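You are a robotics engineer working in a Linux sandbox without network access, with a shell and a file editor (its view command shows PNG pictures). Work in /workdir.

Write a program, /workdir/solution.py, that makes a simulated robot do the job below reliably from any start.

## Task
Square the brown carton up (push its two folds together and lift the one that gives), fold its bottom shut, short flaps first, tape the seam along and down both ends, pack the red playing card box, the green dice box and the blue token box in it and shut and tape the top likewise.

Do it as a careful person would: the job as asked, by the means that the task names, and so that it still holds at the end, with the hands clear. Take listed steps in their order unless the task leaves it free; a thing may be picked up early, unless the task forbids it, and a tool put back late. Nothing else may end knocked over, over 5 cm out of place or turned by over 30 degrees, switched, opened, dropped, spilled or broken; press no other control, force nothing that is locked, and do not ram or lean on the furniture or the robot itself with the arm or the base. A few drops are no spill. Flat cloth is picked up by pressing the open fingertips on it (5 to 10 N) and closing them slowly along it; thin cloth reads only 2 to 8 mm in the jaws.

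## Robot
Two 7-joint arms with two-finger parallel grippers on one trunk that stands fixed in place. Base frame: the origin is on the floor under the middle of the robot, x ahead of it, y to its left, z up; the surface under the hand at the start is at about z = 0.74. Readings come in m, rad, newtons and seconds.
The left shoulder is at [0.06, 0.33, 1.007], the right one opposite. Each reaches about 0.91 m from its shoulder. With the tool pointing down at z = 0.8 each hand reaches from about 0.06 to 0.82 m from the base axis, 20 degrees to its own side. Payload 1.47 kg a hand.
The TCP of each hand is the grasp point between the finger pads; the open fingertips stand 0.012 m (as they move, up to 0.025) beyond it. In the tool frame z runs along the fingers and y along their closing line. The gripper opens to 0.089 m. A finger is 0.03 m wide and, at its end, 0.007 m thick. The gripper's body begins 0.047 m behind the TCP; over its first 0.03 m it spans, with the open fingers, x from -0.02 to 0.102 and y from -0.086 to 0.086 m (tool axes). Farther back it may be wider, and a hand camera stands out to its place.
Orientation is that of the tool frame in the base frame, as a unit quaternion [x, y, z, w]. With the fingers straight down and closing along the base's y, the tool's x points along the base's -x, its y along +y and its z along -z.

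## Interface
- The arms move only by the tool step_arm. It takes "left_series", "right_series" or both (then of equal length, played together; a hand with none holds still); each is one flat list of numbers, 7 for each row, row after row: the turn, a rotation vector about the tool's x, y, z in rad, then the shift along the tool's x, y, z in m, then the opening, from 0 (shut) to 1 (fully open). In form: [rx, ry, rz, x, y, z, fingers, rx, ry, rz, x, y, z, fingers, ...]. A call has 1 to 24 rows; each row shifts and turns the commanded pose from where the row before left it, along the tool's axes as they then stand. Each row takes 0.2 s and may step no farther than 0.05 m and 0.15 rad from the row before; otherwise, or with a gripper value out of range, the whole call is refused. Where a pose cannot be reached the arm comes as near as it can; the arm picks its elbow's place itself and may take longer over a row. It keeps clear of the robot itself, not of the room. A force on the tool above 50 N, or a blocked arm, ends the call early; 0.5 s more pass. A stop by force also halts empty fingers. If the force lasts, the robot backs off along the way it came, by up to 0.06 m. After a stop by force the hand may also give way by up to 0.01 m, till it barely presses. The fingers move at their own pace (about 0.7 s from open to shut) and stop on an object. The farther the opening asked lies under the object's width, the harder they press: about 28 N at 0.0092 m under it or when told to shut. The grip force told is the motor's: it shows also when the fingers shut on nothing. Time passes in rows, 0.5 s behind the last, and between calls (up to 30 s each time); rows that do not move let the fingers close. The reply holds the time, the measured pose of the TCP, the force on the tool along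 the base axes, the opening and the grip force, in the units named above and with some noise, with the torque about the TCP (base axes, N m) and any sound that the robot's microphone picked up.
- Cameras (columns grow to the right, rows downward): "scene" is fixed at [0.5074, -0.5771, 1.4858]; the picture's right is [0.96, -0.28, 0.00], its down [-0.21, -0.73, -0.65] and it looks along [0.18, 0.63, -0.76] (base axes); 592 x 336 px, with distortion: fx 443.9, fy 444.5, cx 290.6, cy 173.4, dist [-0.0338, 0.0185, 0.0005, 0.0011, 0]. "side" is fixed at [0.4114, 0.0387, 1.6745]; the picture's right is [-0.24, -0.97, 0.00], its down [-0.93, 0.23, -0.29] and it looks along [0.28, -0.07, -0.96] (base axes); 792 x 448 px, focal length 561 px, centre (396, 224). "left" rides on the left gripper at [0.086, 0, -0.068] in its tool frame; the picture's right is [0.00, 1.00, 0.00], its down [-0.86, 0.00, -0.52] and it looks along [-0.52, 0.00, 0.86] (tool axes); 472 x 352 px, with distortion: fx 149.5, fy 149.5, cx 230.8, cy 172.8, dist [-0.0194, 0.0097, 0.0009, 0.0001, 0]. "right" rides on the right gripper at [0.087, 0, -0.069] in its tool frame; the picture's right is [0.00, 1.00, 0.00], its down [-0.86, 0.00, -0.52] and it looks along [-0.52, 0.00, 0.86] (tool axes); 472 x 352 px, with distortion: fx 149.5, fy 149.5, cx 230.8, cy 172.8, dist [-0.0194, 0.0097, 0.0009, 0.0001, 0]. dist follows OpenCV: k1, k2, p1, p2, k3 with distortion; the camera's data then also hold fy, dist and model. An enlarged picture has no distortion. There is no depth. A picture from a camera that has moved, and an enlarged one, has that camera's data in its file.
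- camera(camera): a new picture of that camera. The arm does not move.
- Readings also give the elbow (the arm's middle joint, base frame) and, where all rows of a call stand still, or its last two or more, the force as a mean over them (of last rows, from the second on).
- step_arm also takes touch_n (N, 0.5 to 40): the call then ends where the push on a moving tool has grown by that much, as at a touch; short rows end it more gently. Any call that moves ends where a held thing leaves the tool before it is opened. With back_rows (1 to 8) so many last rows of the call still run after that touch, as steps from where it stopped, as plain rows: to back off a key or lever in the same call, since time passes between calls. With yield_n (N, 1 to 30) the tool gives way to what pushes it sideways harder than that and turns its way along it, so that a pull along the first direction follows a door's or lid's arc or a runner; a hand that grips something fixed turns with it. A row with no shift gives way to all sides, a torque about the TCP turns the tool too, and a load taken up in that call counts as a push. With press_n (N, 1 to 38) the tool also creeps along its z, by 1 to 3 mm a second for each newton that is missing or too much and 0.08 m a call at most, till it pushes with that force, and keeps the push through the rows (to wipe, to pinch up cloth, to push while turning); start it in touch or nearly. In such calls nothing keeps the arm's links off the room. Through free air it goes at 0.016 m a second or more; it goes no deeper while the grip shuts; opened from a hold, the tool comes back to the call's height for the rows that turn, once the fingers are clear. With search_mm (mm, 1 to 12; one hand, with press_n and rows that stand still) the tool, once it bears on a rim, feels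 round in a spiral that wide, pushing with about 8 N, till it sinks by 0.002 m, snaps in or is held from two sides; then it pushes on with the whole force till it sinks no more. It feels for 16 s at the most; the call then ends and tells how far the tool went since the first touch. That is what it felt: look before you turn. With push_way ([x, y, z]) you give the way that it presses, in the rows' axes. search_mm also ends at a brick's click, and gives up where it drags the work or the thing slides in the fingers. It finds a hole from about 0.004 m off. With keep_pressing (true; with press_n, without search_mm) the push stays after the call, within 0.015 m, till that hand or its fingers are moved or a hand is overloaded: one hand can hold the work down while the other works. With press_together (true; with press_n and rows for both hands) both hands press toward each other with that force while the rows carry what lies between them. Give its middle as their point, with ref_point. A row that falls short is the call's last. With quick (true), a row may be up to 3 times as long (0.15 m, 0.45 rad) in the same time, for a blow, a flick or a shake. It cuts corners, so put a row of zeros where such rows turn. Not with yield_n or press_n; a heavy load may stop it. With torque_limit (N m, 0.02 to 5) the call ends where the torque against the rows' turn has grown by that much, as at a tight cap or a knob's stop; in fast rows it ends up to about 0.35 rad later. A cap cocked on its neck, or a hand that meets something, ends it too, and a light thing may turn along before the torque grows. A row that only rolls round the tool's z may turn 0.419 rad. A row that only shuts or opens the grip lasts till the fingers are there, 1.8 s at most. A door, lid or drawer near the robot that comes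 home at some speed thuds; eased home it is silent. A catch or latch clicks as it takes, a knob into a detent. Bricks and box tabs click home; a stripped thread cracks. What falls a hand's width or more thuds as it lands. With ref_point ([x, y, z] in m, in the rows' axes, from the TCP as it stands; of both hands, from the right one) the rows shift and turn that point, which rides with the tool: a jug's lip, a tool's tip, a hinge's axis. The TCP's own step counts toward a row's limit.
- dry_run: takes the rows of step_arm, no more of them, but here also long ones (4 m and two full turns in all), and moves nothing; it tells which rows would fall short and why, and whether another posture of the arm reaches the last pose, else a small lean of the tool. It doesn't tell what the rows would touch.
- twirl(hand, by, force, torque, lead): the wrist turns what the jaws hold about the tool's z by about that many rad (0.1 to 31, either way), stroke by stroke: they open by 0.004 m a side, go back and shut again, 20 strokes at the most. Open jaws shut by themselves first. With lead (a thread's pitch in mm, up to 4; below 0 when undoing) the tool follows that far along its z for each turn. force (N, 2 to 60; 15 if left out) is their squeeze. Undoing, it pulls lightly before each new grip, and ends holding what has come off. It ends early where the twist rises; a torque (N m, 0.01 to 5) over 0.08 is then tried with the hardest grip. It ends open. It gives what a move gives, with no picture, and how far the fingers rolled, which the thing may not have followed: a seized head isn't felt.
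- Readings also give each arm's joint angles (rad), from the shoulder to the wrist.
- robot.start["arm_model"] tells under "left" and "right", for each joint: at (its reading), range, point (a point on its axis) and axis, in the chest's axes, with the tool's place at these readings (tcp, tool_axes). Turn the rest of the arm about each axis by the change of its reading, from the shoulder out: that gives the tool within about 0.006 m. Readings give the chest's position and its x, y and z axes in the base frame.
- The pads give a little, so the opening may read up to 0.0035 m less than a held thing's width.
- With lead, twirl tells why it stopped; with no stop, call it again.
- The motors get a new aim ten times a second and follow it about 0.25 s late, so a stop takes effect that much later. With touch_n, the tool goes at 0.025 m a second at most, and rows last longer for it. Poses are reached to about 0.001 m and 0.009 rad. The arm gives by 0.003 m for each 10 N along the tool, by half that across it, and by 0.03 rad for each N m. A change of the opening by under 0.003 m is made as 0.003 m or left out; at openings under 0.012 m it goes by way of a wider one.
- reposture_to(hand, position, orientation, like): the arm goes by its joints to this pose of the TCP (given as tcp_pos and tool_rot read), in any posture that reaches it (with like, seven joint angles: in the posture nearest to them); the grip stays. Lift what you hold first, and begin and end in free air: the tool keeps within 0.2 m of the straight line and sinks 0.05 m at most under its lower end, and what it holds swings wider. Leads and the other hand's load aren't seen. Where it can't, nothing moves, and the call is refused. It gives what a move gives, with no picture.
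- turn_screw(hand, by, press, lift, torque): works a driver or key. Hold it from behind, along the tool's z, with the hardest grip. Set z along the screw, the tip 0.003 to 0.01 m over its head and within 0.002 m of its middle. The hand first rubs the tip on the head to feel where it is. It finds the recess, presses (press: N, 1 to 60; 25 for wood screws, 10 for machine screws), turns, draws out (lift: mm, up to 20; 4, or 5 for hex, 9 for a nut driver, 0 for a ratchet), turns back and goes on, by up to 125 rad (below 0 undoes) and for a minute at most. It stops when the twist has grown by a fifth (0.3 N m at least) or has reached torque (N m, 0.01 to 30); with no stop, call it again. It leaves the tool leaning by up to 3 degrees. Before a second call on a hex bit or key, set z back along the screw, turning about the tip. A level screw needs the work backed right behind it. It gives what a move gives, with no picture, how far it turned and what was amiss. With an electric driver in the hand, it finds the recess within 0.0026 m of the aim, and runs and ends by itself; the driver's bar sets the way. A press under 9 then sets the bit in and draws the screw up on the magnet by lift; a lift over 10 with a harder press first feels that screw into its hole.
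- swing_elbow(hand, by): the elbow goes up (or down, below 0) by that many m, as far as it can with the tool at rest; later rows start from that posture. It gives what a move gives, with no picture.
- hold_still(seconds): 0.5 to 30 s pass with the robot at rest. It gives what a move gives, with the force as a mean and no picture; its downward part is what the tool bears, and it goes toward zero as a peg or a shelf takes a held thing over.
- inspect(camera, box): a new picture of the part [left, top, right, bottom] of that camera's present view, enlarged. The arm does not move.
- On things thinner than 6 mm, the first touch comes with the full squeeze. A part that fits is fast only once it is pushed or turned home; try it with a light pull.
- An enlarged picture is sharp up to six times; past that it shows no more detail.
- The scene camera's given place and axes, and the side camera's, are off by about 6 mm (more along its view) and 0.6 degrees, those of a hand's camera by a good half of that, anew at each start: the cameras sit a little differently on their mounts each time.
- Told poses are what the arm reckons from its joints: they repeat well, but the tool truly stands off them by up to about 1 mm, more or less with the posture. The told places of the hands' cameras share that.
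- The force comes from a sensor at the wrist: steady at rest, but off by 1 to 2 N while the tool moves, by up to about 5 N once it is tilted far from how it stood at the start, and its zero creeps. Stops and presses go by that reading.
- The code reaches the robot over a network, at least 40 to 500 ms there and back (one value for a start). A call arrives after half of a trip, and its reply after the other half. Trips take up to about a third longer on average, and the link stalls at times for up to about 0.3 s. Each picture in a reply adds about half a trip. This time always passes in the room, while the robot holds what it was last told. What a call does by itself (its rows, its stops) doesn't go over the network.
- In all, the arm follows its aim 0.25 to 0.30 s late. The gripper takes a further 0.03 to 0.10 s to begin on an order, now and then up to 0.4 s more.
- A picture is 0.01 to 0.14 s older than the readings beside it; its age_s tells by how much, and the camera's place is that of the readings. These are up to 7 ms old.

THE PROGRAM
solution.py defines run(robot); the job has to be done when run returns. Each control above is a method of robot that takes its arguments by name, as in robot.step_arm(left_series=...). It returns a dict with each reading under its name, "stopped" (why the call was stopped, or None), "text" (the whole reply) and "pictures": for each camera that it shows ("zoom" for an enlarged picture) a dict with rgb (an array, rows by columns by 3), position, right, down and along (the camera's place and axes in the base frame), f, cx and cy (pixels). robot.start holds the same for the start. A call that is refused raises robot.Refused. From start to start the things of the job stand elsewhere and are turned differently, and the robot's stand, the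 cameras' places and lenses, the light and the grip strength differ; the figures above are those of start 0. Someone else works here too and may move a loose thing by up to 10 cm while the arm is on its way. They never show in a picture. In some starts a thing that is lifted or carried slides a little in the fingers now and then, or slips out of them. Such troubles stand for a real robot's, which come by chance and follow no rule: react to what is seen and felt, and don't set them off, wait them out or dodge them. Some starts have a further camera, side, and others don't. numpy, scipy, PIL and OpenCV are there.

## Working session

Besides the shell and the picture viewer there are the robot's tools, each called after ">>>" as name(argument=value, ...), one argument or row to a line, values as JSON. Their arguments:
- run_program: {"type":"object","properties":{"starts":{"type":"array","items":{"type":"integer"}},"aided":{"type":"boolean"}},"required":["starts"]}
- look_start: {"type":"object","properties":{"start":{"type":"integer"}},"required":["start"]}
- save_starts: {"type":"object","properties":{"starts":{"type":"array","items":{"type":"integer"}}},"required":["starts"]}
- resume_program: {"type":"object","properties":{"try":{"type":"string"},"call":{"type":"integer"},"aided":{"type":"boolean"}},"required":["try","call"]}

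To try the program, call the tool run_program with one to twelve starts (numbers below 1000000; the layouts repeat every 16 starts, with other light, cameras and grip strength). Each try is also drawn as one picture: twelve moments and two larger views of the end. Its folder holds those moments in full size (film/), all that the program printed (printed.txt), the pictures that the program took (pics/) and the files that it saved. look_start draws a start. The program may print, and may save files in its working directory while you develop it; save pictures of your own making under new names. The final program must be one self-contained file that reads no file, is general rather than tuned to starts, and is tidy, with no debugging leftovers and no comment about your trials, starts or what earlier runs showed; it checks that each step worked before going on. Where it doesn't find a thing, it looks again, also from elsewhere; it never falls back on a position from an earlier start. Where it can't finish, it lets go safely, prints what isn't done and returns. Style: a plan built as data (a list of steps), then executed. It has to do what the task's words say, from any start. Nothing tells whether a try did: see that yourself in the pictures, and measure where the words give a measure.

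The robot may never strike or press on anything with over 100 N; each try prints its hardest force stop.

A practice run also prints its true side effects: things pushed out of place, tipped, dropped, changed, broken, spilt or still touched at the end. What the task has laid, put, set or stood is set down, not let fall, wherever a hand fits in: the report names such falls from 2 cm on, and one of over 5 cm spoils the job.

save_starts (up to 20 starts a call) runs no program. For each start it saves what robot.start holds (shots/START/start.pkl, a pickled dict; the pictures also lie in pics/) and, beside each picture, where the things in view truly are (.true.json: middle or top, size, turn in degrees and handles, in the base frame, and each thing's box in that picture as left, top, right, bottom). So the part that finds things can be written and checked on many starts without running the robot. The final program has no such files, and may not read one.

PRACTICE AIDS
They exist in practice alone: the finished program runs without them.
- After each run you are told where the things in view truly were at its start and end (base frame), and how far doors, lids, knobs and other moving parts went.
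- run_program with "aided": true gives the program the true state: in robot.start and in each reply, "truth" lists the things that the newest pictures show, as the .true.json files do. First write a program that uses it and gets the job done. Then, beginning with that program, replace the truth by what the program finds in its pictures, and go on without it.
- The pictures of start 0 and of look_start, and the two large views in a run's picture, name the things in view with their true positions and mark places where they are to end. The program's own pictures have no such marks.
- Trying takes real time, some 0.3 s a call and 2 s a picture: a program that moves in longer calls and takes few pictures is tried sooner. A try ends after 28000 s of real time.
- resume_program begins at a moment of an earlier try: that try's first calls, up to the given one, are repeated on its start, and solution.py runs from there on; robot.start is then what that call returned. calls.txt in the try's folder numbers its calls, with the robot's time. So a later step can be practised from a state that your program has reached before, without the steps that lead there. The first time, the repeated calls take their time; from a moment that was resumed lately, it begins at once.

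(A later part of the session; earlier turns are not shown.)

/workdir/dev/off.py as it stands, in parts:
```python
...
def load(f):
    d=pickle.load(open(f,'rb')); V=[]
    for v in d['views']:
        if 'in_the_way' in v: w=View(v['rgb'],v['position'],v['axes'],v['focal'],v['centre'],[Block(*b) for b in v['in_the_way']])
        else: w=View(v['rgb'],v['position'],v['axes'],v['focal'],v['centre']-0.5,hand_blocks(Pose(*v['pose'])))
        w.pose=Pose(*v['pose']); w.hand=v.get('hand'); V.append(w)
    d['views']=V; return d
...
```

```bash
cd /workdir; cat dev/sk.py; sed -n 1,135p dev/lib.py | grep -n "def \|truth" | head -50
```

```text
from lib import *
def cs(a): return np.cos(np.radians(a)),np.sin(np.radians(a))
def cpose(b):
    """carton centre, u, v, h from the truth"""
    T=b.truth; c=lambda k:np.array(T[k]['centre']); ts=b.mem.get('seen',{})
    new=max(ts.values()); fresh=[k for k in T if ts.get(k)==new]
    L={'brown carton':(0,-.07175,0),'back wall':(0,.07175,0),'left wall':(-.10175,0,0),'right wall':(.10175,0,0)}
    A=[];B=[]
    for k,p in L.items():
        if k in fresh: A.append(p); B.append(c(k))
    for w,(a,v,hh) in dict(front=(0,-.07175,.0455),back=(0,.07175,.0455),left=(-.10175,0,.041),right=(.10175,0,.041)).items():
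        for e,s in(('top',1),('bottom',-1)):
            k=f'{w} {e} flap'
            if k in fresh: A.append((a,v,s*hh)); B.append(T[k]['pivot'])
    A=np.array(A)*[1,1,-1]; B=np.array(B); r=Rot.align_vectors(B-B.mean(0),A-A.mean(0))[0].as_matrix()
    cc=B.mean(0)-r@A.mean(0); res=np.abs(A@r.T+cc-B).max()
    if res>0.004: print('   cpose residual',res,len(A))
    return cc,r[:,0],r[:,1],-r[:,2]
def flaps(b,e=None):
    ts=b.mem['seen']; new=max(ts.values())
    return ' '.join(f"{k[:1]}{k.split()[1][0]}={t['now']}{'' if ts[k]==new else '?'}" for k,t in sorted(b.truth.items()) if 'now' in t and k!='back wall' and k!='right wall' and (e is None or e in k or 'wall' in k))
def show(b,tag,e=None):
    c,u,v,h=cpose(b)
    print(b.n,tag,'L',np.round(b.force('left'),1),'R',np.round(b.force('right'),1),'c',np.round(c,3),'yaw %.1f'%np.degrees(np.arctan2(u[1],u[0])),'h',np.round(h,2),flaps(b,e),(b.last['stopped'] or '')[:50])
def tipz(g): return 0.0245-0.0122*g**2
def roll(b,c,u,half,z0,z1,ang,c1=None,beta=35,az0=None,g=0.65,reach=(0.116,0.0735),bite=0.004):
    """squeeze across u (pointing to the right hand) and roll the top away from the robot by ang"""
    f=np.cross(Z,u); az0=-ang/2 if az0 is None else az0; c=np.array([c[0],c[1],TABLE+z0]); c1=c if c1 is None else c1
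    def hands(cc,az,gap,g=g):
        e=Z*cs(az)[0]+f*cs(az)[1]; out={}
        for hd,s in(('left',-1),('right',1)):
            R=framex(-s*u*cs(beta)[0]-e*cs(beta)[1],e); out[hd]=(cc+s*u*(half+gap)-R@np.array([0.015,0,tipz(g)]),R,g)
        return out
    def go(seq,**k): return b.go(left=[x['left'] for x in seq],right=[x['right'] for x in seq],**k)
    go([hands(c+0.12*Z,az0,0.06)]); b.st('pre'); go([hands(c,az0,0.025)],step=0.03); go([hands(c,az0,0.002),hands(c,az0,-bite)],step=0.006,hold=1); show(b,'squeezed')
    seq=[hands(c+0.015*Z,az0,-bite)]
    for a in np.linspace(0,ang,13)[1:]:
        k=a/ang; zz=max(z0*cs(a)[0]+z1*cs(a)[1],0)+0.015 if ang<=90 else 0.16
        cc=c*(1-k)+c1*k; seq.append(hands(np.array([cc[0],cc[1],TABLE+zz]),az0+a,-bite))
    go(seq,step=0.02,turn=0.14); show(b,'rolled')
    c1=np.array([c1[0],c1[1],TABLE+z1]); go([hands(c1,az0+ang,-bite)],step=0.004,hold=1); show(b,'down')
    b.strict=False; go([hands(c1,az0+ang,0.004,g+.1)],step=0.004); b.strict=True; go([hands(c1,az0+ang,0.03),hands(c1+0.1*Z,az0+ang,0.07)],step=0.02); show(b,'free')
def flap_tool(c,out,half,zh,phi,r,tilt,g,gap=0.0):
    """finger pressing the flap whose hinge is at c+half*out, height zh, folded in by phi"""
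    co,si=cs(phi); along=Z*co-out*si; n=out*co+Z*si
    R=framex(-Z*cs(tilt)[0]-out*cs(tilt)[1],out)
    tip=np.array([c[0],c[1],zh])+half*out+r*along+n*(0.00175+gap+0.015*abs(R[:,0]@n))
    return tip-R[:,2]*tipz(g),R,g
TAU=35
def gunG(d,lean):
    g=-(Z*cs(lean)[0]+d*cs(lean)[1]); w=-np.cross(d,Z); return np.column_stack([g,np.cross(w,g),w])
def gun_hand(G,roller):
    g,w=G[:,0],G[:,2]
    return np.array(roller)+G@(GRIP-ROLLER), framex(-w*cs(TAU)[0]+g*cs(TAU)[1],g)
def gun_pose(roller,d,lean): return gun_hand(gunG(d,lean),roller)
def take_gun(b):
    T=b.truth['red tape gun']; g=hdir(T['yaw']); G=np.column_stack([g,np.cross(Z,g),Z]); C=np.array(T['centre']); b.mem['gun']=(C,G)
    p,R=gun_hand(G,C+G@ROLLER)
    b.go(right=(p+0.15*Z,R,0.6)); b.go(right=(p,R,0.6),step=0.02); b.jaw(right=0)
    b.rel('right',0.02*Z,step=0.01); b.rel('right',0.23*Z); print('gun',b.truth['red tape gun'], b.last['right_torque'],b.last['right_grasp_force'],b.q('right'))
def long_tool(c,out,side,zh,phi,r,off,gap=0.0,lean=30):
    co,si=cs(phi); along=Z*co-out*si; n=out*co+Z*si
    R=framex(-Z*cs(lean)[0]-side*cs(lean)[1],out*np.sign(out[0]))
    tip=np.array([c[0],c[1],zh])+0.07175*out+off*side+r*along+n*(0.00175+gap+0.015*abs(R[:,0]@n)+0.006*abs(R[:,1]@n))
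    return tip-R[:,2]*0.0245,R,0
def fold_long(b,c,u,zh,e):
    f=np.cross(Z,u)
    def both(phi,gap=0,r=0.05,rl=None,lead=0): return dict(left=long_tool(c,-f,-u,zh,phi,rl or r,0.035,gap),right=long_tool(c,f,u,zh,min(90,phi+lead),r,0.025,gap))
    def go(S,**k): b.go(left=[s['left'] for s in S],right=[s['right'] for s in S],**k)
    go([both(0,0.03,0.14)]); go([both(0,0.015)],step=0.03)
    for a0,a1 in((0,30),(30,60),(60,80)):
        go([both(a) for a in np.arange(a0,a1+1,10)],step=0.01,hold=2); show(b,a1,e)
    go([both(83,rl=0.06,lead=7),both(87,rl=0.0715,lead=7),both(90,-0.002,rl=0.0715)],step=0.006,hold=2); show(b,'shut',e)
    b.rel('left',-0.005*Z,step=0.003,hold=2); show(b,'press',e)
    b.rel('right',0.1*Z+0.05*u); show(b,'right off',e)

# ---- context 3
def hull(g):
    w=0.0444*g; t=tipz(g)
    return np.array([(sx*0.015,sy*(w+y),t-z) for sx in(1,-1) for sy in(1,-1) for y,z in((0,0),(0.006,0),(0.0125,0.009))])
def touch(R,g,pt,n,gap=0.0):
    P=hull(g)@R.T; h=P@n; m=h.min(); w=np.exp(-(h-m)/0.002); q=w@P/w.sum()
    return np.array(pt)-q+n*(q@n-m+gap),R,g
def lean(out,t): return framex(-Z*cs(t)[0]-out*cs(t)[1],out)
def on_flap(c,out,half,zh,phi,r,R,g,gap=0.0,off=0):
    co,si=cs(phi); return touch(R,g,np.array([c[0],c[1],zh])+half*out+r*(Z*co-out*si)+off,out*co+Z*si,0.00175+gap)
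def two(b,S,**k): return b.go(left=[s['left'] for s in S],right=[s['right'] for s in S],**k)
def yawof(u): return np.degrees(np.arctan2(u[1],u[0]))
def roll2(b,c,y0,z0,c1,y1,z1,ang,half=0.1035,beta=35,g=0.65,bite=0.004):
    az0=-ang/2
    def hands(k,z,gap,g=g):
        u=hdir(y0+(y1-y0)*k); f=np.cross(Z,u); az=az0+ang*k; cc=np.r_[np.array(c[:2])*(1-k)+np.array(c1[:2])*k,TABLE+z]
        e=Z*cs(az)[0]+f*cs(az)[1]; out={}
        for hd,s in(('left',-1),('right',1)):
            R=framex(-s*u*cs(beta)[0]-e*cs(beta)[1],e); out[hd]=(cc+s*u*(half+gap)-R@np.array([0.015,0,tipz(g)]),R,g)
        return out
    two(b,[hands(0,z0+.12,0.06),hands(0,z0,0.025)]); two(b,[hands(0,z0,0.002),hands(0,z0,-bite)],step=0.006,hold=1); show(b,'squeezed','x')
    two(b,[hands(k,z0*cs(90*k)[0]+z1*cs(90*k)[1]+0.015,-bite) for k in np.linspace(0,1,13)],step=0.02,turn=0.14)
    two(b,[hands(1,z1,-bite)],step=0.004,hold=1)
    b.strict=False; two(b,[hands(1,z1,0.004,g+.1)],step=0.004); b.strict=True; two(b,[hands(1,z1,0.03),hands(1,z1+.1,0.07)],step=0.02); show(b,'free','x')
def fold_short(b,c,u,zh,e):
    def both(phi,gap=0,r=0.045):
        t=np.interp(phi,[90,150],[20,10]); return {h:on_flap(c,s*u,0.10175,zh,phi,r,lean(s*u,t),0.45,gap) for h,s in(('left',-1),('right',1))}
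    two(b,[both(0,0.02,0.1),both(0,0.01)])
    two(b,[both(a) for a in range(0,166,11)],step=0.012,hold=1); show(b,'short in',e)
    two(b,[both(a) for a in range(155,79,-15)]+[both(70,0.05)],step=0.012); show(b,'short out',e)
def crease_long(b,c,u,zh,e):
    f=np.cross(Z,u)
    def both(phi,gap=0,r=0.045): return {h:on_flap(c,s*f,0.07175,zh,phi,r,lean(s*u,32),0,gap) for h,s in(('left',-1),('right',1))}
    two(b,[both(0,0.02,0.11),both(0,0.012)])
    for a0,a1 in((0,50),(50,90)): two(b,[both(a) for a in range(a0,a1+1,10)],step=0.01,hold=2); show(b,a1,e)
    two(b,[both(a) for a in range(80,29,-10)]+[both(30,0.02,0.1)],step=0.012); show(b,'long out',e)
def hold_seam(b,c,u,top,e,s=-0.06,t=25):
    R=lean(-u,t); at=lambda z,g:touch(R,g,np.array([c[0],c[1],top+z])+s*u,Z)
    b.go(left=[at(0.09,0.75),at(0.045,0.75)]); b.go(left=[at(0.02,0.65),at(0.0,0.5)],step=0.005,hold=1); show(b,'seam',e)
    b.go(left=[at(-0.002,0.3),at(-0.003,0.2)],step=0.005,hold=3); show(b,'seam2',e)
def grab_gun(b,tau=46,gg=-0.055):
    T=b.truth['red tape gun']; g=hdir(T['yaw']); n=np.cross(Z,g); C=np.array(T['centre']); G=np.column_stack([g,n,Z]); b.mem['gun']=(C,G)
    R=framex(-Z*cs(tau)[0]+g*cs(tau)[1],g); p=C+G@np.array([gg,-0.016,0.0025]); b.mem['gunpick']=(p,R)
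    b.go(right=[(p+0.12*Z,R,0.55),(p+0.02*Z,R,0.55)]); b.go(right=(p,R,0.55),step=0.005,hold=2); sg(b,'at'); b.jaw(right=0)
    b.rel('right',0.03*Z,step=0.006); sg(b,'lift'); b.rel('right',0.22*Z); sg(b,'up')
def sg(b,tag):
    t=b.truth['red tape gun']; print(b.n,tag,t['centre'],t['tilt'],t['handles'],b.force('right'),b.last['right_torque'],b.last['right_grasp_force'],b.width('right'),np.round(b.q('right'),1))
def inhand(b):
    """gun axes and roller in the tool frame"""
    t=b.truth['red tape gun']; p,R=b.pose('right'); C=R.T@(np.array(t['centre'])-p); H=R.T@(np.array(t['handles'][0])-p)
    g=unit((C-H)*[1,0,1]); n=np.array([0,-1.,0]); G=np.column_stack([g,n,np.cross(g,n)])
    print('   inhand tau %.1f'%np.degrees(np.arctan2(g[2],g[0])),'C',C,'H',H,'grip',-G.T@C); return G,C+G@ROLLER
def gun_at(b,roller,d,l):
    Gh,rh=b.mem['inhand']; R=gunG(d,l)@Gh.T; return np.array(roller)-R@rh,R,0
6:def unit(v):
8:def rot(axis,deg): return Rot.from_rotvec(unit(axis)*np.radians(deg)).as_matrix()
9:def frame(z,y):
11:def framex(z,x):
13:def hdir(deg): return np.array([np.cos(np.radians(deg)),np.sin(np.radians(deg)),0])
14:def rv(R): return Rot.from_matrix(R).as_rotvec()
15:def ex(v): return Rot.from_rotvec(v).as_matrix()
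18:    def __init__(s,robot):
19:        s.r=robot; s.last=robot.start; s.cmd={}; s.grip={}; s.n=0; s.truth={}
28:            if d: s.cmd,s.grip,s.truth,s.mem,s.n=pickle.load(open('/workdir/dev/st/'+min(d,key=lambda x:round(x[0],3))[1],'rb'))
32:    def sig(s): return np.r_[s.last['t'],s.last['left_tcp_pos'],s.last['right_tcp_pos']]
33:    def key(s): return '/workdir/dev/st/'+'_'.join('%.4f'%x for x in s.sig())
34:    def save(s): pickle.dump((s.cmd,s.grip,s.truth,s.mem,s.n),open(s.key(),'wb'))
35:    def note(s,r):
37:        for t in r.get('truth') or []:
38:            k=t['name'].replace('brown carton ',''); s.truth[k]=t; s.mem.setdefault('seen',{})[k]=s.last['t']
40:    def pose(s,h): return np.array(s.last[h+'_tcp_pos'],float), Rot.from_quat(s.last[h+'_tool_rot']).as_matrix()
41:    def force(s,h): return np.array(s.last[h+'_wrist_force'])
42:    def width(s,h): return s.last[h+'_gripper_width']
43:    def q(s,h): return np.array(s.last[h+'_joint angles'])
44:    def sync(s,h): s.cmd[h]=s.pose(h)
45:    def play(s,paths,**kw):
72:    def go(s,step=0.04,turn=0.13,hold=0,kw={},**ways):
87:    def repost(s,h,p,R,like=None):
91:    def ready(s):
93:    def rel(s,h,d,g=None,**k):
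95:    def jaw(s,**g): return s.play({h:[(*s.cmd[h],v)] for h,v in g.items()})
96:    def st(s,tag='',hands=('left','right')):
102:    def cam(s,c):
104:    def zoom(s,c,pt,half,pic=None):
110:    def angles(s):
111:        print('   ',{k:t['now'] for k,t in s.truth.items() if 'now' in t}, {k:(t['centre'],t['yaw'],t['tilt']) for k,t in s.truth.items() if k in('brown carton','red tape gun')})
113:def eye(pos,target,xhint):
117:def handzoom(b,h,pt,half):
123:def gun_tool(roller,d,lean):
127:def pick_gun(b):
128:    T=b.truth['red tape gun']; g=hdir(T['yaw']); n=np.cross(Z,g); C=np.array(T['centre']); b.mem['gun']=(C,g)
131:    b.rel('right',0.02*Z,step=0.01); b.rel('right',0.23*Z); b.st('picked',['right']); print(b.truth['red tape gun'], b.last['right_torque'],b.last['right_grasp_force'])
132:def dry(b,h,W):
```

```bash
cd /workdir; ls runs | tail -30; ls runs/037* runs/025*; cat runs/037*/printed.txt | cut -c1-220 | tail -60
```

```text
018_start4
019_start4
020_start9
021_start9
022_start9
023_start9
024_start9
025_start9
026_start9
027_start9
028_start9
029_start9
030_start9
031_start9
032_start9
033_start9
034_start9
035_start9
036_start9
037_start9
038_start0
038_start13
039_start16
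039_start17
039_start18
039_start19
039_start20
039_start21
039_start22
039_start23
runs/025_start9:
calls.txt
film.png
printed.txt
solution.py

runs/037_start9:
calls.txt
film.png
printed.txt
solution.py
[-1.0654  0.5656  1.4636  1.9805  0.4715  0.9536 -1.6561] 5.1275962289894916e-05
94 left near roller [-49.5  -0.8  12.4] F [ 0.  -0.1  4.1] box [ -0.9   0.4 -63.5] -2.6 sw 74
left [-2.3  3.6  9.7]
    TEXT 96 heard: rip
96 (-0.03, 0.0115, 10) roller [-29.2  -1.2  12.2] F [ 0.5 -0.3  0.5] box [ -0.9   0.4 -63.5] -2.5 sw 67
97 (-0.01, 0.012, 10) roller [-9.3 -0.8 13.1] F [ 0.4 -0.1 -0.1] box [ -0.9   0.4 -63.5] -2.4 sw 64
98 (0.01, 0.0125, 10) roller [10.6 -1.  13.1] F [ 0.4 -0.2 -0.3] box [ -0.9   0.4 -63.5] -2.4 sw 62
99 (0.03, 0.013, 10) roller [30.2 -1.7 14.2] F [ 0.3 -0.1 -0.1] box [ -0.9   0.4 -63.5] -2.3 sw 59
    TEXT 100 heard: snap, rip
100 (0.05, 0.01, 20) roller [48.9 -1.  11.9] F [ 0.2 -0.2  5. ] box [ -0.9   0.4 -63.5] -2.3 sw 43
    TEXT 101 heard: rip, rip, rip
102 (0.1, 0.009, 45) roller [100.3  -0.8  10.5] F [2.1 0.6 3.4] box [ -1.1   0.  -63.6] -2.2 sw 5
103 (0.108, 0.006, 47) roller [106.7  -0.4   6.9] F [1.6 0.2 0. ] box [ -1.1   0.  -63.6] -2.2 sw 0
104 (0.111, 0, 47) roller [113.2  -0.9   0.8] F [3.8 0.3 2.3] box [ -1.1   0.  -63.6] -2.2 sw -0
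105 (0.11, -0.015, 47) roller [113.   -0.6 -15.9] F [4.2 0.5 0.3] box [ -1.6  -0.  -63.4] -2.2 sw -1
106 (0.11, -0.03, 47) roller [112.7  -1.  -31. ] F [4.3 0.4 0.4] box [ -1.6  -0.  -63.4] -2.2 sw -3
107 (0.11, -0.05, 47) roller [112.7  -1.3 -50.1] F [3.9 0.3 0.1] box [ -1.6  -0.  -63.4] -2.1 sw -4
    TEXT 110 heard: snap
110 (0.11, -0.05, 42) roller [112.9  -1.2 -51.2] F [ 4.5  0.1 -0.6] box [ -2.3  -0.  -63.5] -2.1 sw 1
111 (0.11, -0.05, 37) roller [114.4  -0.8 -50.1] F [5.5 0.4 0.9] box [ -2.5  -0.1 -63.3] -2.1 sw 9
112 (0.11, -0.05, 32) roller [116.7  -1.  -50.5] F [6.5 0.1 1.3] box [ -2.7  -0.1 -63.3] -2.1 sw 16
113 (0.11, -0.06, 32) roller [119.   -2.2 -56.7] F [9.  0.2 6.1] box [ -2.8  -0.1 -63.4] -2.1 sw 15
114 away roller [149.8  -0.4 -59.4] F [ 1.1  0.1 -0.3] box [ -2.7  -0.1 -63.3] -2.1 sw 7
116 up roller [158.8  -1.3  50.5] F [ 0.9 -0.2 -0.3] box [ -2.7  -0.1 -63.3] -2.2 sw 21
```

View /workdir/start0/pics/000_scene.png

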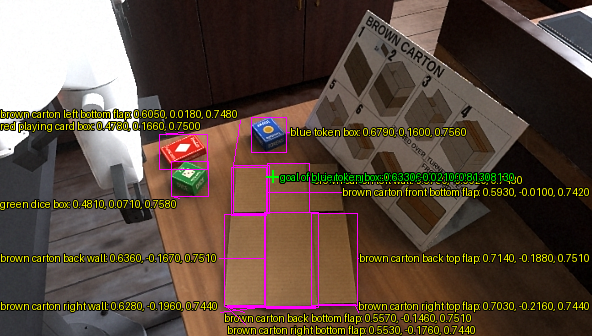

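```bash
cd /workdir; for r in 022 025 033 035 036 037; do echo "== $r"; grep -v "^import\|^sys\|^from" runs/${r}_start9/solution.py | cut -c1-260; done
```

```text
== 022
def run(robot):
    b=Bot(robot)
    b.ready()
    def cart():
        T=b.truth['brown carton']; u=hdir(T['yaw']); O=np.array(T['centre']); O[2]=TABLE; return O,u,np.cross(Z,u)
    O,u,h=cart()
    P=lambda a,z,hh=0: O+a*u+z*Z+hh*h
    def sh(tag):
        t=b.truth['brown carton']; print(tag,b.pose('right')[0],b.force('right'),b.last['right_torque'],b.truth['left wall']['now'],t['centre'],t['yaw'],t['tilt'])
    R=framex(-Z,h)
    b.go(right=(P(0.03,0.04),R,1)); b.sync('right')
    b.go(right=(P(0.03,0.01),R,1),step=0.002,kw=dict(touch_n=2)); sh('touch')
    for i in range(3): b.rel('right',-0.002*Z,hold=2); sh('press')
    for i in range(3): b.rel('right',0.015*u,step=0.005); sh('drag')
    b.go(right=(None,rot(Z,10)@b.cmd['right'][1]),turn=0.04); sh('twist')
    b.go(right=(None,rot(Z,10)@b.cmd['right'][1]),turn=0.04); sh('twist')
    b.go(right=(None,rot(Z,-12)@b.cmd['right'][1]),turn=0.04); sh('twist')
    b.rel('right',0.1*Z); sh('up')
    O,u,h=cart()
    def tool(tilt,sgn): return framex(-Z*np.cos(np.radians(tilt))-sgn*u*np.sin(np.radians(tilt)),sgn*u)
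    def at(pt,R): return (pt-R@np.array([-0.015,0,0.0245]),R,0)
    def corner(hd):
        p,R=b.pose(hd); c=p+R@np.array([-0.015,0,0.0245])-O
        return np.round([c@u*1e3,c[2]*1e3,np.degrees(np.arcsin(-R[2,0]))],1)
    def show(tag):
        f=lambda hd:np.round([b.force(hd)@u,b.force(hd)[2]],1)
        t=b.truth['brown carton']
        print(b.n,tag,f('left'),f('right'),corner('left'),corner('right'),b.truth['left wall']['now'],round((np.array(t['centre'])-O)@u,3),t['tilt'],(b.last['stopped'] or '')[:60])
    b.go(left=at(P(-0.11,0.08),tool(4,-1)),right=at(P(0.255,0.08),tool(4,1)))
    b.sync('left'); b.sync('right')
    tl,tr,zl,zr=5,8,0.002,0.006
    RL=tool(tl,-1); RR=tool(tr,1)
    b.go(left=at(P(-0.106,zl),RL),right=at(P(0.25,zr),RR),step=0.008,hold=1); show('down')
    b.go(left=at(P(-0.1+0.008,zl),RL),right=at(P(0.24-0.006,zr),RR),step=0.003); show('grip')
    zr+=0.015
    b.go(right=at(P(0.24-0.006,zr),RR),step=0.003); show('lift')
    for d in (0.012,0.016,0.02,0.024,0.028):
        b.go(left=at(P(-0.1+d*1.2,zl),RL),right=at(P(0.24-d*0.9,zr),RR),step=0.003,hold=3); show(d)
        if b.truth['left wall']['now']>4 or b.last['stopped']: break
    else: return
    b.mem['O']=(O,u,h); b.save()
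    for a,d,tl,tr,dz in ((9,.014,5,8,0),(15,0.009,5,8,0),(22,0.005,5,8,0),(30,0.004,5,6,0),(45,0.003,5,4,-.001),(60,0.003,12,2,-.001),(75,0.003,20,0,-.002),(90,0.003,28,0,-.003)):
        a1=np.radians(a)
        b.go(left=at(P(-0.1+d*1.2,0.03*np.sin(np.radians(tl))-0.0006*(tl<6)+0.001*(tl>6)),tool(tl,-1)),right=at(P(0.1+0.14*np.cos(a1)-d*0.9,0.0015+dz+0.14*np.sin(a1)),tool(tr,1)),step=0.008,turn=0.05); show(a)
    b.cam('scene')
== 025
def run(robot):
    b=Bot(robot)
    O,u,h=b.mem['O']; print(b.sig())
    P=lambda a,z,hh=0: O+a*u+z*Z+hh*h
    def tool(tilt,sgn): return framex(-Z*np.cos(np.radians(tilt))-sgn*u*np.sin(np.radians(tilt)),sgn*u)
    def at(pt,R): return (pt-R@np.array([-0.015,0,0.0245]),R,0)
    def corner(hd):
        p,R=b.pose(hd); c=p+R@np.array([-0.015,0,0.0245])-O
        return np.round([c@u*1e3,c[2]*1e3,np.degrees(np.arcsin(-R[2,0]))],1)
    def show(tag):
        f=lambda hd:np.round([b.force(hd)@u,b.force(hd)[2]],1)
        t=b.truth['brown carton']
        print(b.n,tag,f('left'),f('right'),corner('left'),corner('right'),b.truth['left wall']['now'],round((np.array(t['centre'])-O)@u,3),t['tilt'],(b.last['stopped'] or '')[:60])
    def arc(a,dz,d=0.002):
        a1=np.radians(a); return at(P(0.1+0.14*np.cos(a1)-d,0.0015+dz+0.14*np.sin(a1)),tool(0,1))
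    def sweep(a0,a1,dz,d=0.002): b.go(right=[arc(a,dz,d) for a in np.linspace(a0,a1,int(abs(a1-a0)/5)+1)[1:]],step=0.013,hold=2); show(a1)
    sweep(120,135,0); sweep(135,145,0); sweep(145,130,0); sweep(130,110,0); sweep(110,100,0); sweep(100,90,0.001);  sweep(90,85,0.001)
    b.rel('right',0.01*Z,step=0.002); show('off')
    b.rel('right',0.02*Z); 
    th=np.radians(b.truth['left wall']['now']); T=b.truth['brown carton']; O=np.array(T['centre']); O[2]=TABLE
    if th<np.radians(76): return
    a=np.degrees(th)
    b.go(right=[arc(a,0.03,0.035),arc(a,0.008,0.035),arc(a,0.0,0.035)],step=0.006); show('on top')
    sweep(a,110,0,0.035); sweep(110,145,0.002,0.035); robot.hold_still(seconds=10); sweep(145,110,0.002,0.035); sweep(110,90,0.002,0.035)
    b.rel('right',0.01*Z,step=0.002); show('off')
    robot.hold_still(seconds=10); b.cam('scene'); show('rest')
== 033
def run(robot):
    b=Bot(robot); c,u=b.mem['c']; top=TABLE+0.116+0.04725; d=-u; b.holding=True; w=np.cross(Z,d)
    P=lambda s,z,l:gun_at(b,np.array([c[0],c[1],top+z])+s*d,d,l)
    F0=np.array([1.2,0.4,-3.9])
    def log(tag):
        p,R=b.pose('right'); r=p+R@b.mem['inhand'][1]-[c[0],c[1],top]; F=b.force('right')-F0; cc,uu,_,_=cpose(b)
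        print(b.n,tag,'roller',np.round([1e3*r@d,1e3*r@w,1e3*r[2]],1),'F',np.round([F@d,F@w,F[2]],1),'L',np.round(b.force('left'),1),'box',np.round([1e3*(cc-c)@d,1e3*(cc-c)@w,1e3*(cc-c)[2],yawof(uu)],1),flaps(b,'bottom'),b.width('right'))
    b.rel('left',-0.002*Z,step=0.002,hold=2); log('press')
    for s,z,l in ((-.1095,-.05,-15),(-.1095,-.035,-15),(-.1095,-.015,-15),(-.110,0,-15),(-.107,.007,-13),(-.1,.0105,-10),(-.085,.0105,-6),(-.06,.0105,0),(-.03,.0105,5)):
        b.go(right=P(s,z,l),step=0.005,hold=2); log((s,z))
        if z==-.015 or s==-.085: b.cam('right')
    b.cam('right'); b.cam('scene'); b.zoom('scene',c+0.1*u+0.03*Z,0.12); b.cam('left'); inhand(b)
== 035
def run(robot):
    b=Bot(robot); c,u=b.mem['c']; top=TABLE+0.116+0.04725; d=-u; b.holding=True; w=np.cross(Z,d)
    b.mem['inhand']=inhand(b)
    P=lambda s,z,l:gun_at(b,np.array([c[0],c[1],top+z])+s*d,d,l)
    p,R,_=P(-0.17,0.03,5); q,e=iksw('right',p,R,[1.5,-0.8,-1.1,2.2,-0.9,0.8,-2.7],60); print(q,e)
    for j7 in (-0.5,q[6]):
        q1=np.r_[q[:6],j7]; p1,R1=ARM['right'].fk(q1)[:2]; b.repost('right',p1,R1,q1); sg(b,'repost')
    b.mem['inhand']=inhand(b)
    b.go(right=P(-0.125,-0.05,5),hold=2); F0=b.force('right'); b.mem['F0']=F0
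    def log(tag):
        p,R=b.pose('right'); r=p+R@b.mem['inhand'][1]-[c[0],c[1],top]; F=b.force('right')-F0; cc,uu,_,_=cpose(b)
        print(b.n,tag,'roller',np.round([1e3*r@d,1e3*r@w,1e3*r[2]],1),'F',np.round([F@d,F@w,F[2]],1),'box',np.round([1e3*(cc-c)@d,1e3*(cc-c)@w,1e3*(cc-c)[2],yawof(uu)],1),np.round(b.q('right'),1),'sw %.0f'%swivel('right',b.q('right')))
        if b.short: raise SystemExit
    b.rel('left',-0.002*Z,step=0.002,hold=2)
    b.go(right=P(-.1095,-.05,5),step=0.004,hold=2); log('wall')
    b.go(right=[P(*x) for x in((-.1095,-.015,5),(-.110,0,5),(-.108,.007,5),(-.1,.0105,5),(-.05,.0105,5))],step=0.007,hold=1); log('edge')
    b.holding=False; b.go(left=[(b.cmd['left'][0]+0.02*Z+0.01*d,None),([0.45,0.4,1.0],None)]); b.holding=True
    for s,z,l in ((0.02,.0105,20),(.06,.0105,35),(.1,.0105,45),(.110,.008,45),(.114,0,45),(.1145,-.015,45),(.1145,-.03,45),(.1145,-.05,45),(.1145,-.05,40),(.1145,-.05,35),(.1145,-.055,30),(.1145,-.06,25)):
        b.go(right=P(s,z,l),step=0.005,turn=0.06,hold=2); log((s,z,l))
        if z==-.05 and l==45: b.cam('right')
    b.cam('right'); b.go(right=P(.15,-.05,25),step=0.005,hold=2); log('away'); b.cam('right'); b.go(right=P(.16,.05,25),step=0.02,hold=2); log('up')
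    b.go(right=P(-.15,.1,5)); b.cam('scene'); b.go(left=eye(c+0.25*d+0.2*Z,c+0.1*d,d)); b.cam('left'); handzoom(b,'left',c+0.1*d+0.03*Z,0.1)
    b.repost('left',*eye(np.array([0.5,0.15,1.25]),np.array([-0.1,0,1.15]),Z)); b.cam('left')
== 036
def run(robot):
    b=Bot(robot); c,u=b.mem['c']; top=TABLE+0.116+0.04725; d=-u; b.holding=True; w=np.cross(Z,d)
    P=lambda s,z,l:gun_at(b,np.array([c[0],c[1],top+z])+s*d,d,l)
    p,R,_=P(-0.13,-0.06,5); q,e=iksw('right',p,R,b.q('right'),85); print(q,e); b.repost('right',p,R,q); b.go(right=(p,R),hold=2)
    F0=b.force('right'); b.mem['F0']=F0
    def log(tag):
        p,R=b.pose('right'); r=p+R@b.mem['inhand'][1]-[c[0],c[1],top]; F=b.force('right')-F0; cc,uu,_,_=cpose(b)
        print(b.n,tag,'roller',np.round([1e3*r@d,1e3*r@w,1e3*r[2]],1),'F',np.round([F@d,F@w,F[2]],1),'box',np.round([1e3*(cc-c)@d,1e3*(cc-c)@w,yawof(uu)],1),np.round(b.q('right')[6],1),'sw %.0f'%swivel('right',b.q('right')))
        if b.short: raise SystemExit
    for l in (5,-5,-15):
        b.go(right=[P(-.125,-.06,l),P(-.106,-.06,l)],step=0.005,hold=2); log(('wall',l))
        r=b.go(right=P(-.106,-.035,l),step=0.005,hold=2); log('rolled')
        if 'rip' in r['text'].split('heard')[-1] and 'heard' in r['text']: break
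        b.go(right=P(-.125,-.035,l),step=0.01)
    b.go(right=[P(*x) for x in((-.107,-.01,l),(-.110,0,l),(-.108,.007,l),(-.1,.0105,l),(-.05,.0105,5))],step=0.007,hold=1); log('edge')
    b.cam('scene'); b.zoom('scene',c+0.1*u+0.03*Z,0.12)
    Rl=framex(-cs(35)[0]*(cs(35)[0]*d-cs(35)[1]*w)-cs(35)[1]*Z,Z); at=lambda z:touch(Rl,0,np.array([c[0],c[1],top+z])+0.075*d-0.054*w,Z)
    b.holding=False; b.go(left=[(b.cmd['left'][0]+0.03*Z+0.01*d,None)]); ql,e=iksw('left',*at(0.04)[:2],b.q('left'),35); print(ql,e); b.repost('left',*at(0.04)[:2],ql); b.go(left=at(0.006),hold=3); L0=b.force('left')
    b.go(left=at(-0.005),step=0.003,hold=3); print('left',b.force('left')-L0); b.holding=True; b.mem['L0']=L0
    for s,z,l in ((-.03,.0115,10),(-.01,.012,10),(.01,.0125,10),(.03,.013,10),(.05,.01,20),(.1,.009,45)):
        b.go(right=P(s,z,l),step=0.005,turn=0.06,hold=2); log((s,z,l))
    for s,z,l in ((.108,.006,47),(.111,0,47),(.110,-.015,47),(.110,-.03,47),(.110,-.05,47),(.110,-.05,42),(.110,-.05,37),(.110,-.05,32),(.110,-.06,32)):
        b.go(right=P(s,z,l),step=0.005,turn=0.06,hold=2); log((s,z,l))
        if z==-.05 and l==47: b.cam('right'); b.cam('scene')
    b.go(right=P(.15,-.06,32),step=0.005,hold=2); log('away'); b.cam('right'); b.go(right=P(.16,.05,25),step=0.02,hold=2); log('up')
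    b.go(right=P(-.15,.1,10)); b.holding=False; b.rel('left',0.05*Z); b.cam('scene'); b.go(left=eye(c+0.25*d+0.2*Z,c+0.1*d,d)); b.cam('left')
    b.go(left=eye(np.array([0.45,0.15,1.2]),np.array([0.2,0.05,0.9]),-X)); b.cam('left')
== 037
def run(robot):
    b=Bot(robot); c,u=b.mem['c']; top=TABLE+0.116+0.04725; d=-u; b.holding=True; w=np.cross(Z,d)
    P=lambda s,z,l:gun_at(b,np.array([c[0],c[1],top+z])+s*d,d,l)
    F0=b.mem['F0']
    def log(tag):
        p,R=b.pose('right'); r=p+R@b.mem['inhand'][1]-[c[0],c[1],top]; F=b.force('right')-F0; cc,uu,_,_=cpose(b)
        print(b.n,tag,'roller',np.round([1e3*r@d,1e3*r@w,1e3*r[2]],1),'F',np.round([F@d,F@w,F[2]],1),'box',np.round([1e3*(cc-c)@d,1e3*(cc-c)@w,yawof(uu)],1),np.round(b.q('right')[6],1),'sw %.0f'%swivel('right',b.q('right')))
        if b.short: raise SystemExit
    Rl=framex(-cs(35)[0]*(cs(35)[0]*d-cs(35)[1]*w)-cs(35)[1]*Z,Z); at=lambda z:touch(Rl,0,np.array([c[0],c[1],top+z])+0.075*d-0.054*w,Z)
    b.holding=False; b.go(left=[(b.cmd['left'][0]+0.03*Z+0.01*d,None),(b.cmd['left'][0]+0.1*Z+0.17*d-0.08*w,None,0)])
    p1=at(0.1)[0]+0.1*d-0.05*w; ql,e=iksw('left',p1,Rl,[-0.6,0.6,1.2,1.9,0.5,0.7,-1.6],35); print(ql,e); b.repost('left',p1,Rl,ql); b.go(left=[at(0.04),at(0.006)],hold=3); L0=b.force('left'); log('left near')
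    b.go(left=at(-0.005),step=0.003,hold=3); print('left',b.force('left')-L0); b.holding=True; b.mem['L0']=L0
    for s,z,l in ((-.03,.0115,10),(-.01,.012,10),(.01,.0125,10),(.03,.013,10),(.05,.01,20),(.1,.009,45)):
        b.go(right=P(s,z,l),step=0.005,turn=0.06,hold=2); log((s,z,l))
    for s,z,l in ((.108,.006,47),(.111,0,47),(.110,-.015,47),(.110,-.03,47),(.110,-.05,47),(.110,-.05,42),(.110,-.05,37),(.110,-.05,32),(.110,-.06,32)):
        b.go(right=P(s,z,l),step=0.005,turn=0.06,hold=2); log((s,z,l))
        if z==-.05 and l==47: b.cam('right'); b.cam('scene')
    b.go(right=P(.15,-.06,32),step=0.005,hold=2); log('away'); b.cam('right'); b.go(right=P(.16,.05,25),step=0.02,hold=2); log('up')
    b.go(right=P(-.15,.1,10)); b.holding=False; b.rel('left',0.05*Z); b.cam('scene'); b.go(left=eye(c+0.25*d+0.2*Z,c+0.1*d,Z)); b.cam('left')
```

```bash
cd /workdir; cat runs/022_start9/printed.txt | cut -c1-200 | head -50; python - <<'E'
import json,glob
f=sorted(glob.glob('/workdir/shots/*/pics/*scene.true.json'))[0]
print(f)
d=json.load(open(f))
for t in (d if isinstance(d,list) else d.get('things',d)): print({k:v for k,v in t.items() if k!='box'})
E
```

```text
touch [ 0.5503 -0.1197  0.7649] [0.  0.  0.3] [-0.03, 0.02, -0.01] 2.0 [0.554, -0.09, 0.742] -97.0 0
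press [ 0.5504 -0.1196  0.7646] [-1.  -0.3  3.4] [-0.15, 0.05, -0.03] 2.0 [0.554, -0.09, 0.742] -97.0 0
press [ 0.5505 -0.1201  0.7638] [-2.7 -1.   6.5] [-0.34, 0.08, -0.08] 2.0 [0.554, -0.09, 0.742] -97.0 0
press [ 0.5511 -0.121   0.7632] [-3.3 -1.7  8.3] [-0.41, 0.08, -0.11] 2.0 [0.555, -0.09, 0.742] -98.0 0
drag [ 0.5496 -0.132   0.7625] [-0.2  2.7  5.7] [0.1, -0.01, -0.03] 2.0 [0.554, -0.097, 0.742] -97.0 0
drag [ 0.5485 -0.147   0.7623] [0.2 2.8 4.9] [0.09, 0.0, 0.0] 2.0 [0.553, -0.111, 0.742] -97.0 0
drag [ 0.5462 -0.1616  0.7625] [0.1 2.8 5.5] [0.13, -0.01, 0.02] 2.0 [0.551, -0.124, 0.742] -97.0 0
twist [ 0.5468 -0.1635  0.7627] [1.  0.8 6. ] [0.05, 0.08, -0.18] 2.0 [0.549, -0.125, 0.742] -96.0 0
twist [ 0.5468 -0.1635  0.763 ] [1.1 1.  5.7] [-0.03, 0.1, -0.17] 2.0 [0.548, -0.125, 0.742] -96.0 0
twist [ 0.5474 -0.1643  0.7628] [ 1.1 -0.7  5.7] [-0.1, 0.04, 0.17] 2.0 [0.548, -0.125, 0.742] -96.0 0
up [ 0.5444 -0.1646  0.8588] [-0.1 -0.5 -0.3] [0.04, -0.01, -0.02] 2.0 [0.547, -0.126, 0.742] -96.0 0
16 down [0.1 0.2] [-0.  -0.2] [-106.5    2.5    5.1] [250.3   5.5   7.6] 2.0 0.0 0 
17 grip [-8.2  2.3] [ 8.9 -0.1] [-98.9   2.3   4.6] [240.5   5.8   7.1] 2.0 0.001 0 
18 lift [-8.9  2.6] [ 7.6 -0.3] [-99.2   2.3   4.6] [239.8  20.5   7.2] 2.0 0.001 3 
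19 0.012 [-16.1   4.9] [14.7  0.1] [-98.6   2.1   4.1] [240.2  20.6   6.8] 2.0 0.001 3 
20 0.016 [-20.5   5.8] [19.2  0.2] [-98.4   2.3   3.8] [240.1  21.5   6.6] 2.0 0.001 3 
21 0.02 [-26.1   7.2] [24.5  1.5] [-98.4   2.3   3.4] [239.6  21.4   6.3] 8.5 0.002 0 
22 9 [-17.6   4. ] [18.3  1.1] [-98.8   2.2   3.9] [238.8  23.6   6.7] 9.5 0.001 0 
23 15 [-11.8   2.6] [11.9  0.7] [-99.6   2.1   4.3] [235.5  37.    7. ] 15.0 -0.0 0 
24 22 [-7.1  1.6] [7.7 0.5] [-100.7    2.     4.5] [230.   53.4   7.2] 22.0 -0.0 0 
25 30 [-6.5  1.7] [6.4 1.2] [-100.8    2.     4.5] [221.7  71.8   5.3] 30.4 -0.0 0 
26 45 [-5.6  1.6] [6.5 3.4] [-101.3    2.3    4.6] [199.9 100.9   3.7] 45.4 -0.0 0 
27 60 [-5.2 -0.9] [5.2 6.3] [-101.5    6.    11.8] [169.5 124.3   1.5] 62.3 -0.0 1 
28 75 [-5.  -1.2] [3.7 7.6] [-100.9   10.1   19.9] [134.6 138.6   0.1] 79.3 -0.0 3 
29 90 [-3.8 -1.3] [1.  6.4] [-99.3  14.   27.7] [ 96.6 143.3   0.2] 96.8 0.001 4 
/workdir/shots/0/pics/000_scene.true.json
{'name': 'red playing card box', 'centre': [0.478, 0.166, 0.75], 'size': [0.058, 0.089, 0.02], 'yaw': -72.0, 'tilt': 0, 'foot_top_z': [0.74, 0.76]}
{'name': 'brown carton inside', 'top': [0.633, -0.021, 0.813], 'size': [0.188, 0.128], 'yaw': -105.0}
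{'name': 'green dice box', 'centre': [0.481, 0.071, 0.758], 'size': [0.052, 0.055, 0.036], 'yaw': -134.0, 'tilt': 0, 'foot_top_z': [0.74, 0.776]}
{'name': 'blue token box', 'centre': [0.679, 0.16, 0.756], 'size': [0.055, 0.07, 0.032], 'yaw': -164.0, 'tilt': 0, 'foot_top_z': [0.74, 0.772]}
{'name': 'brown carton back bottom flap', 'centre': [0.557, -0.146, 0.751], 'handles': [[0.522, -0.17, 0.751]], 'moves': 'turns', 'axis': [-0.26, -0.97, 0.0], 'pivot': [0.592, -0.155, 0.751], 'now': 0.0, 'shut_open': [90.0, 0.0]}
{'name': 'brown carton right bottom flap', 'centre': [0.553, -0.176, 0.744], 'handles': [[0.533, -0.147, 0.743]], 'moves': 'turns', 'axis': [0.26, 0.97, -0.03], 'pivot': [0.588, -0.185, 0.744], 'now': -0.0, 'shut_open': [90.0, 0.0]}
{'name': 'brown carton back wall', 'centre': [0.636, -0.167, 0.751], 'moves': 'turns', 'axis': [-0.97, 0.26, 0.0], 'pivot': [0.61, -0.263, 0.749], 'now': 178.0, 'shut_open': [90.0, 0.0]}
{'name': 'brown carton right wall', 'centre': [0.628, -0.196, 0.744], 'moves': 'turns', 'axis': [-0.97, 0.26, 0.0], 'pivot': [0.646, -0.128, 0.743], 'now': 2.0, 'shut_open': [90.0, 0.0]}
{'name': 'brown carton front bottom flap', 'centre': [0.593, -0.01, 0.742], 'handles': [[0.575, 0.028, 0.742]], 'moves': 'turns', 'axis': [0.26, 0.97, 0.0], 'pivot': [0.628, -0.02, 0.742], 'now': 0.0, 'shut_open': [90.0, 0.0]}
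{'name': 'brown carton left bottom flap', 'centre': [0.605, 0.018, 0.748], 'handles': [[0.572, 0.003, 0.749]], 'moves': 'turns', 'axis': [-0.26, -0.97, 0.03], 'pivot': [0.639, 0.008, 0.748], 'now': 0.0, 'shut_open': [90.0, 0.0]}
{'name': 'brown carton right top flap', 'centre': [0.703, -0.216, 0.744], 'handles': [[0.729, -0.223, 0.744]], 'moves': 'turns', 'axis': [-0.26, -0.97, 0.03], 'pivot': [0.668, -0.206, 0.744], 'now': -0.0, 'shut_open': [90.0, 0.0]}
{'name': 'brown carton back top flap', 'centre': [0.714, -0.188, 0.751], 'handles': [[0.741, -0.195, 0.751]], 'moves': 'turns', 'axis': [0.26, 0.97, 0.0], 'pivot': [0.68, -0.178, 0.751], 'now': 0.0, 'shut_open': [90.0, 0.0]}
{'name': 'brown carton left wall', 'centre': [0.679, -0.002, 0.748], 'moves': 'turns', 'axis': [-0.97, 0.26, 0.0], 'pivot': [0.661, -0.07, 0.749], 'now': 2.0, 'shut_open': [90.0, 0.0]}
```

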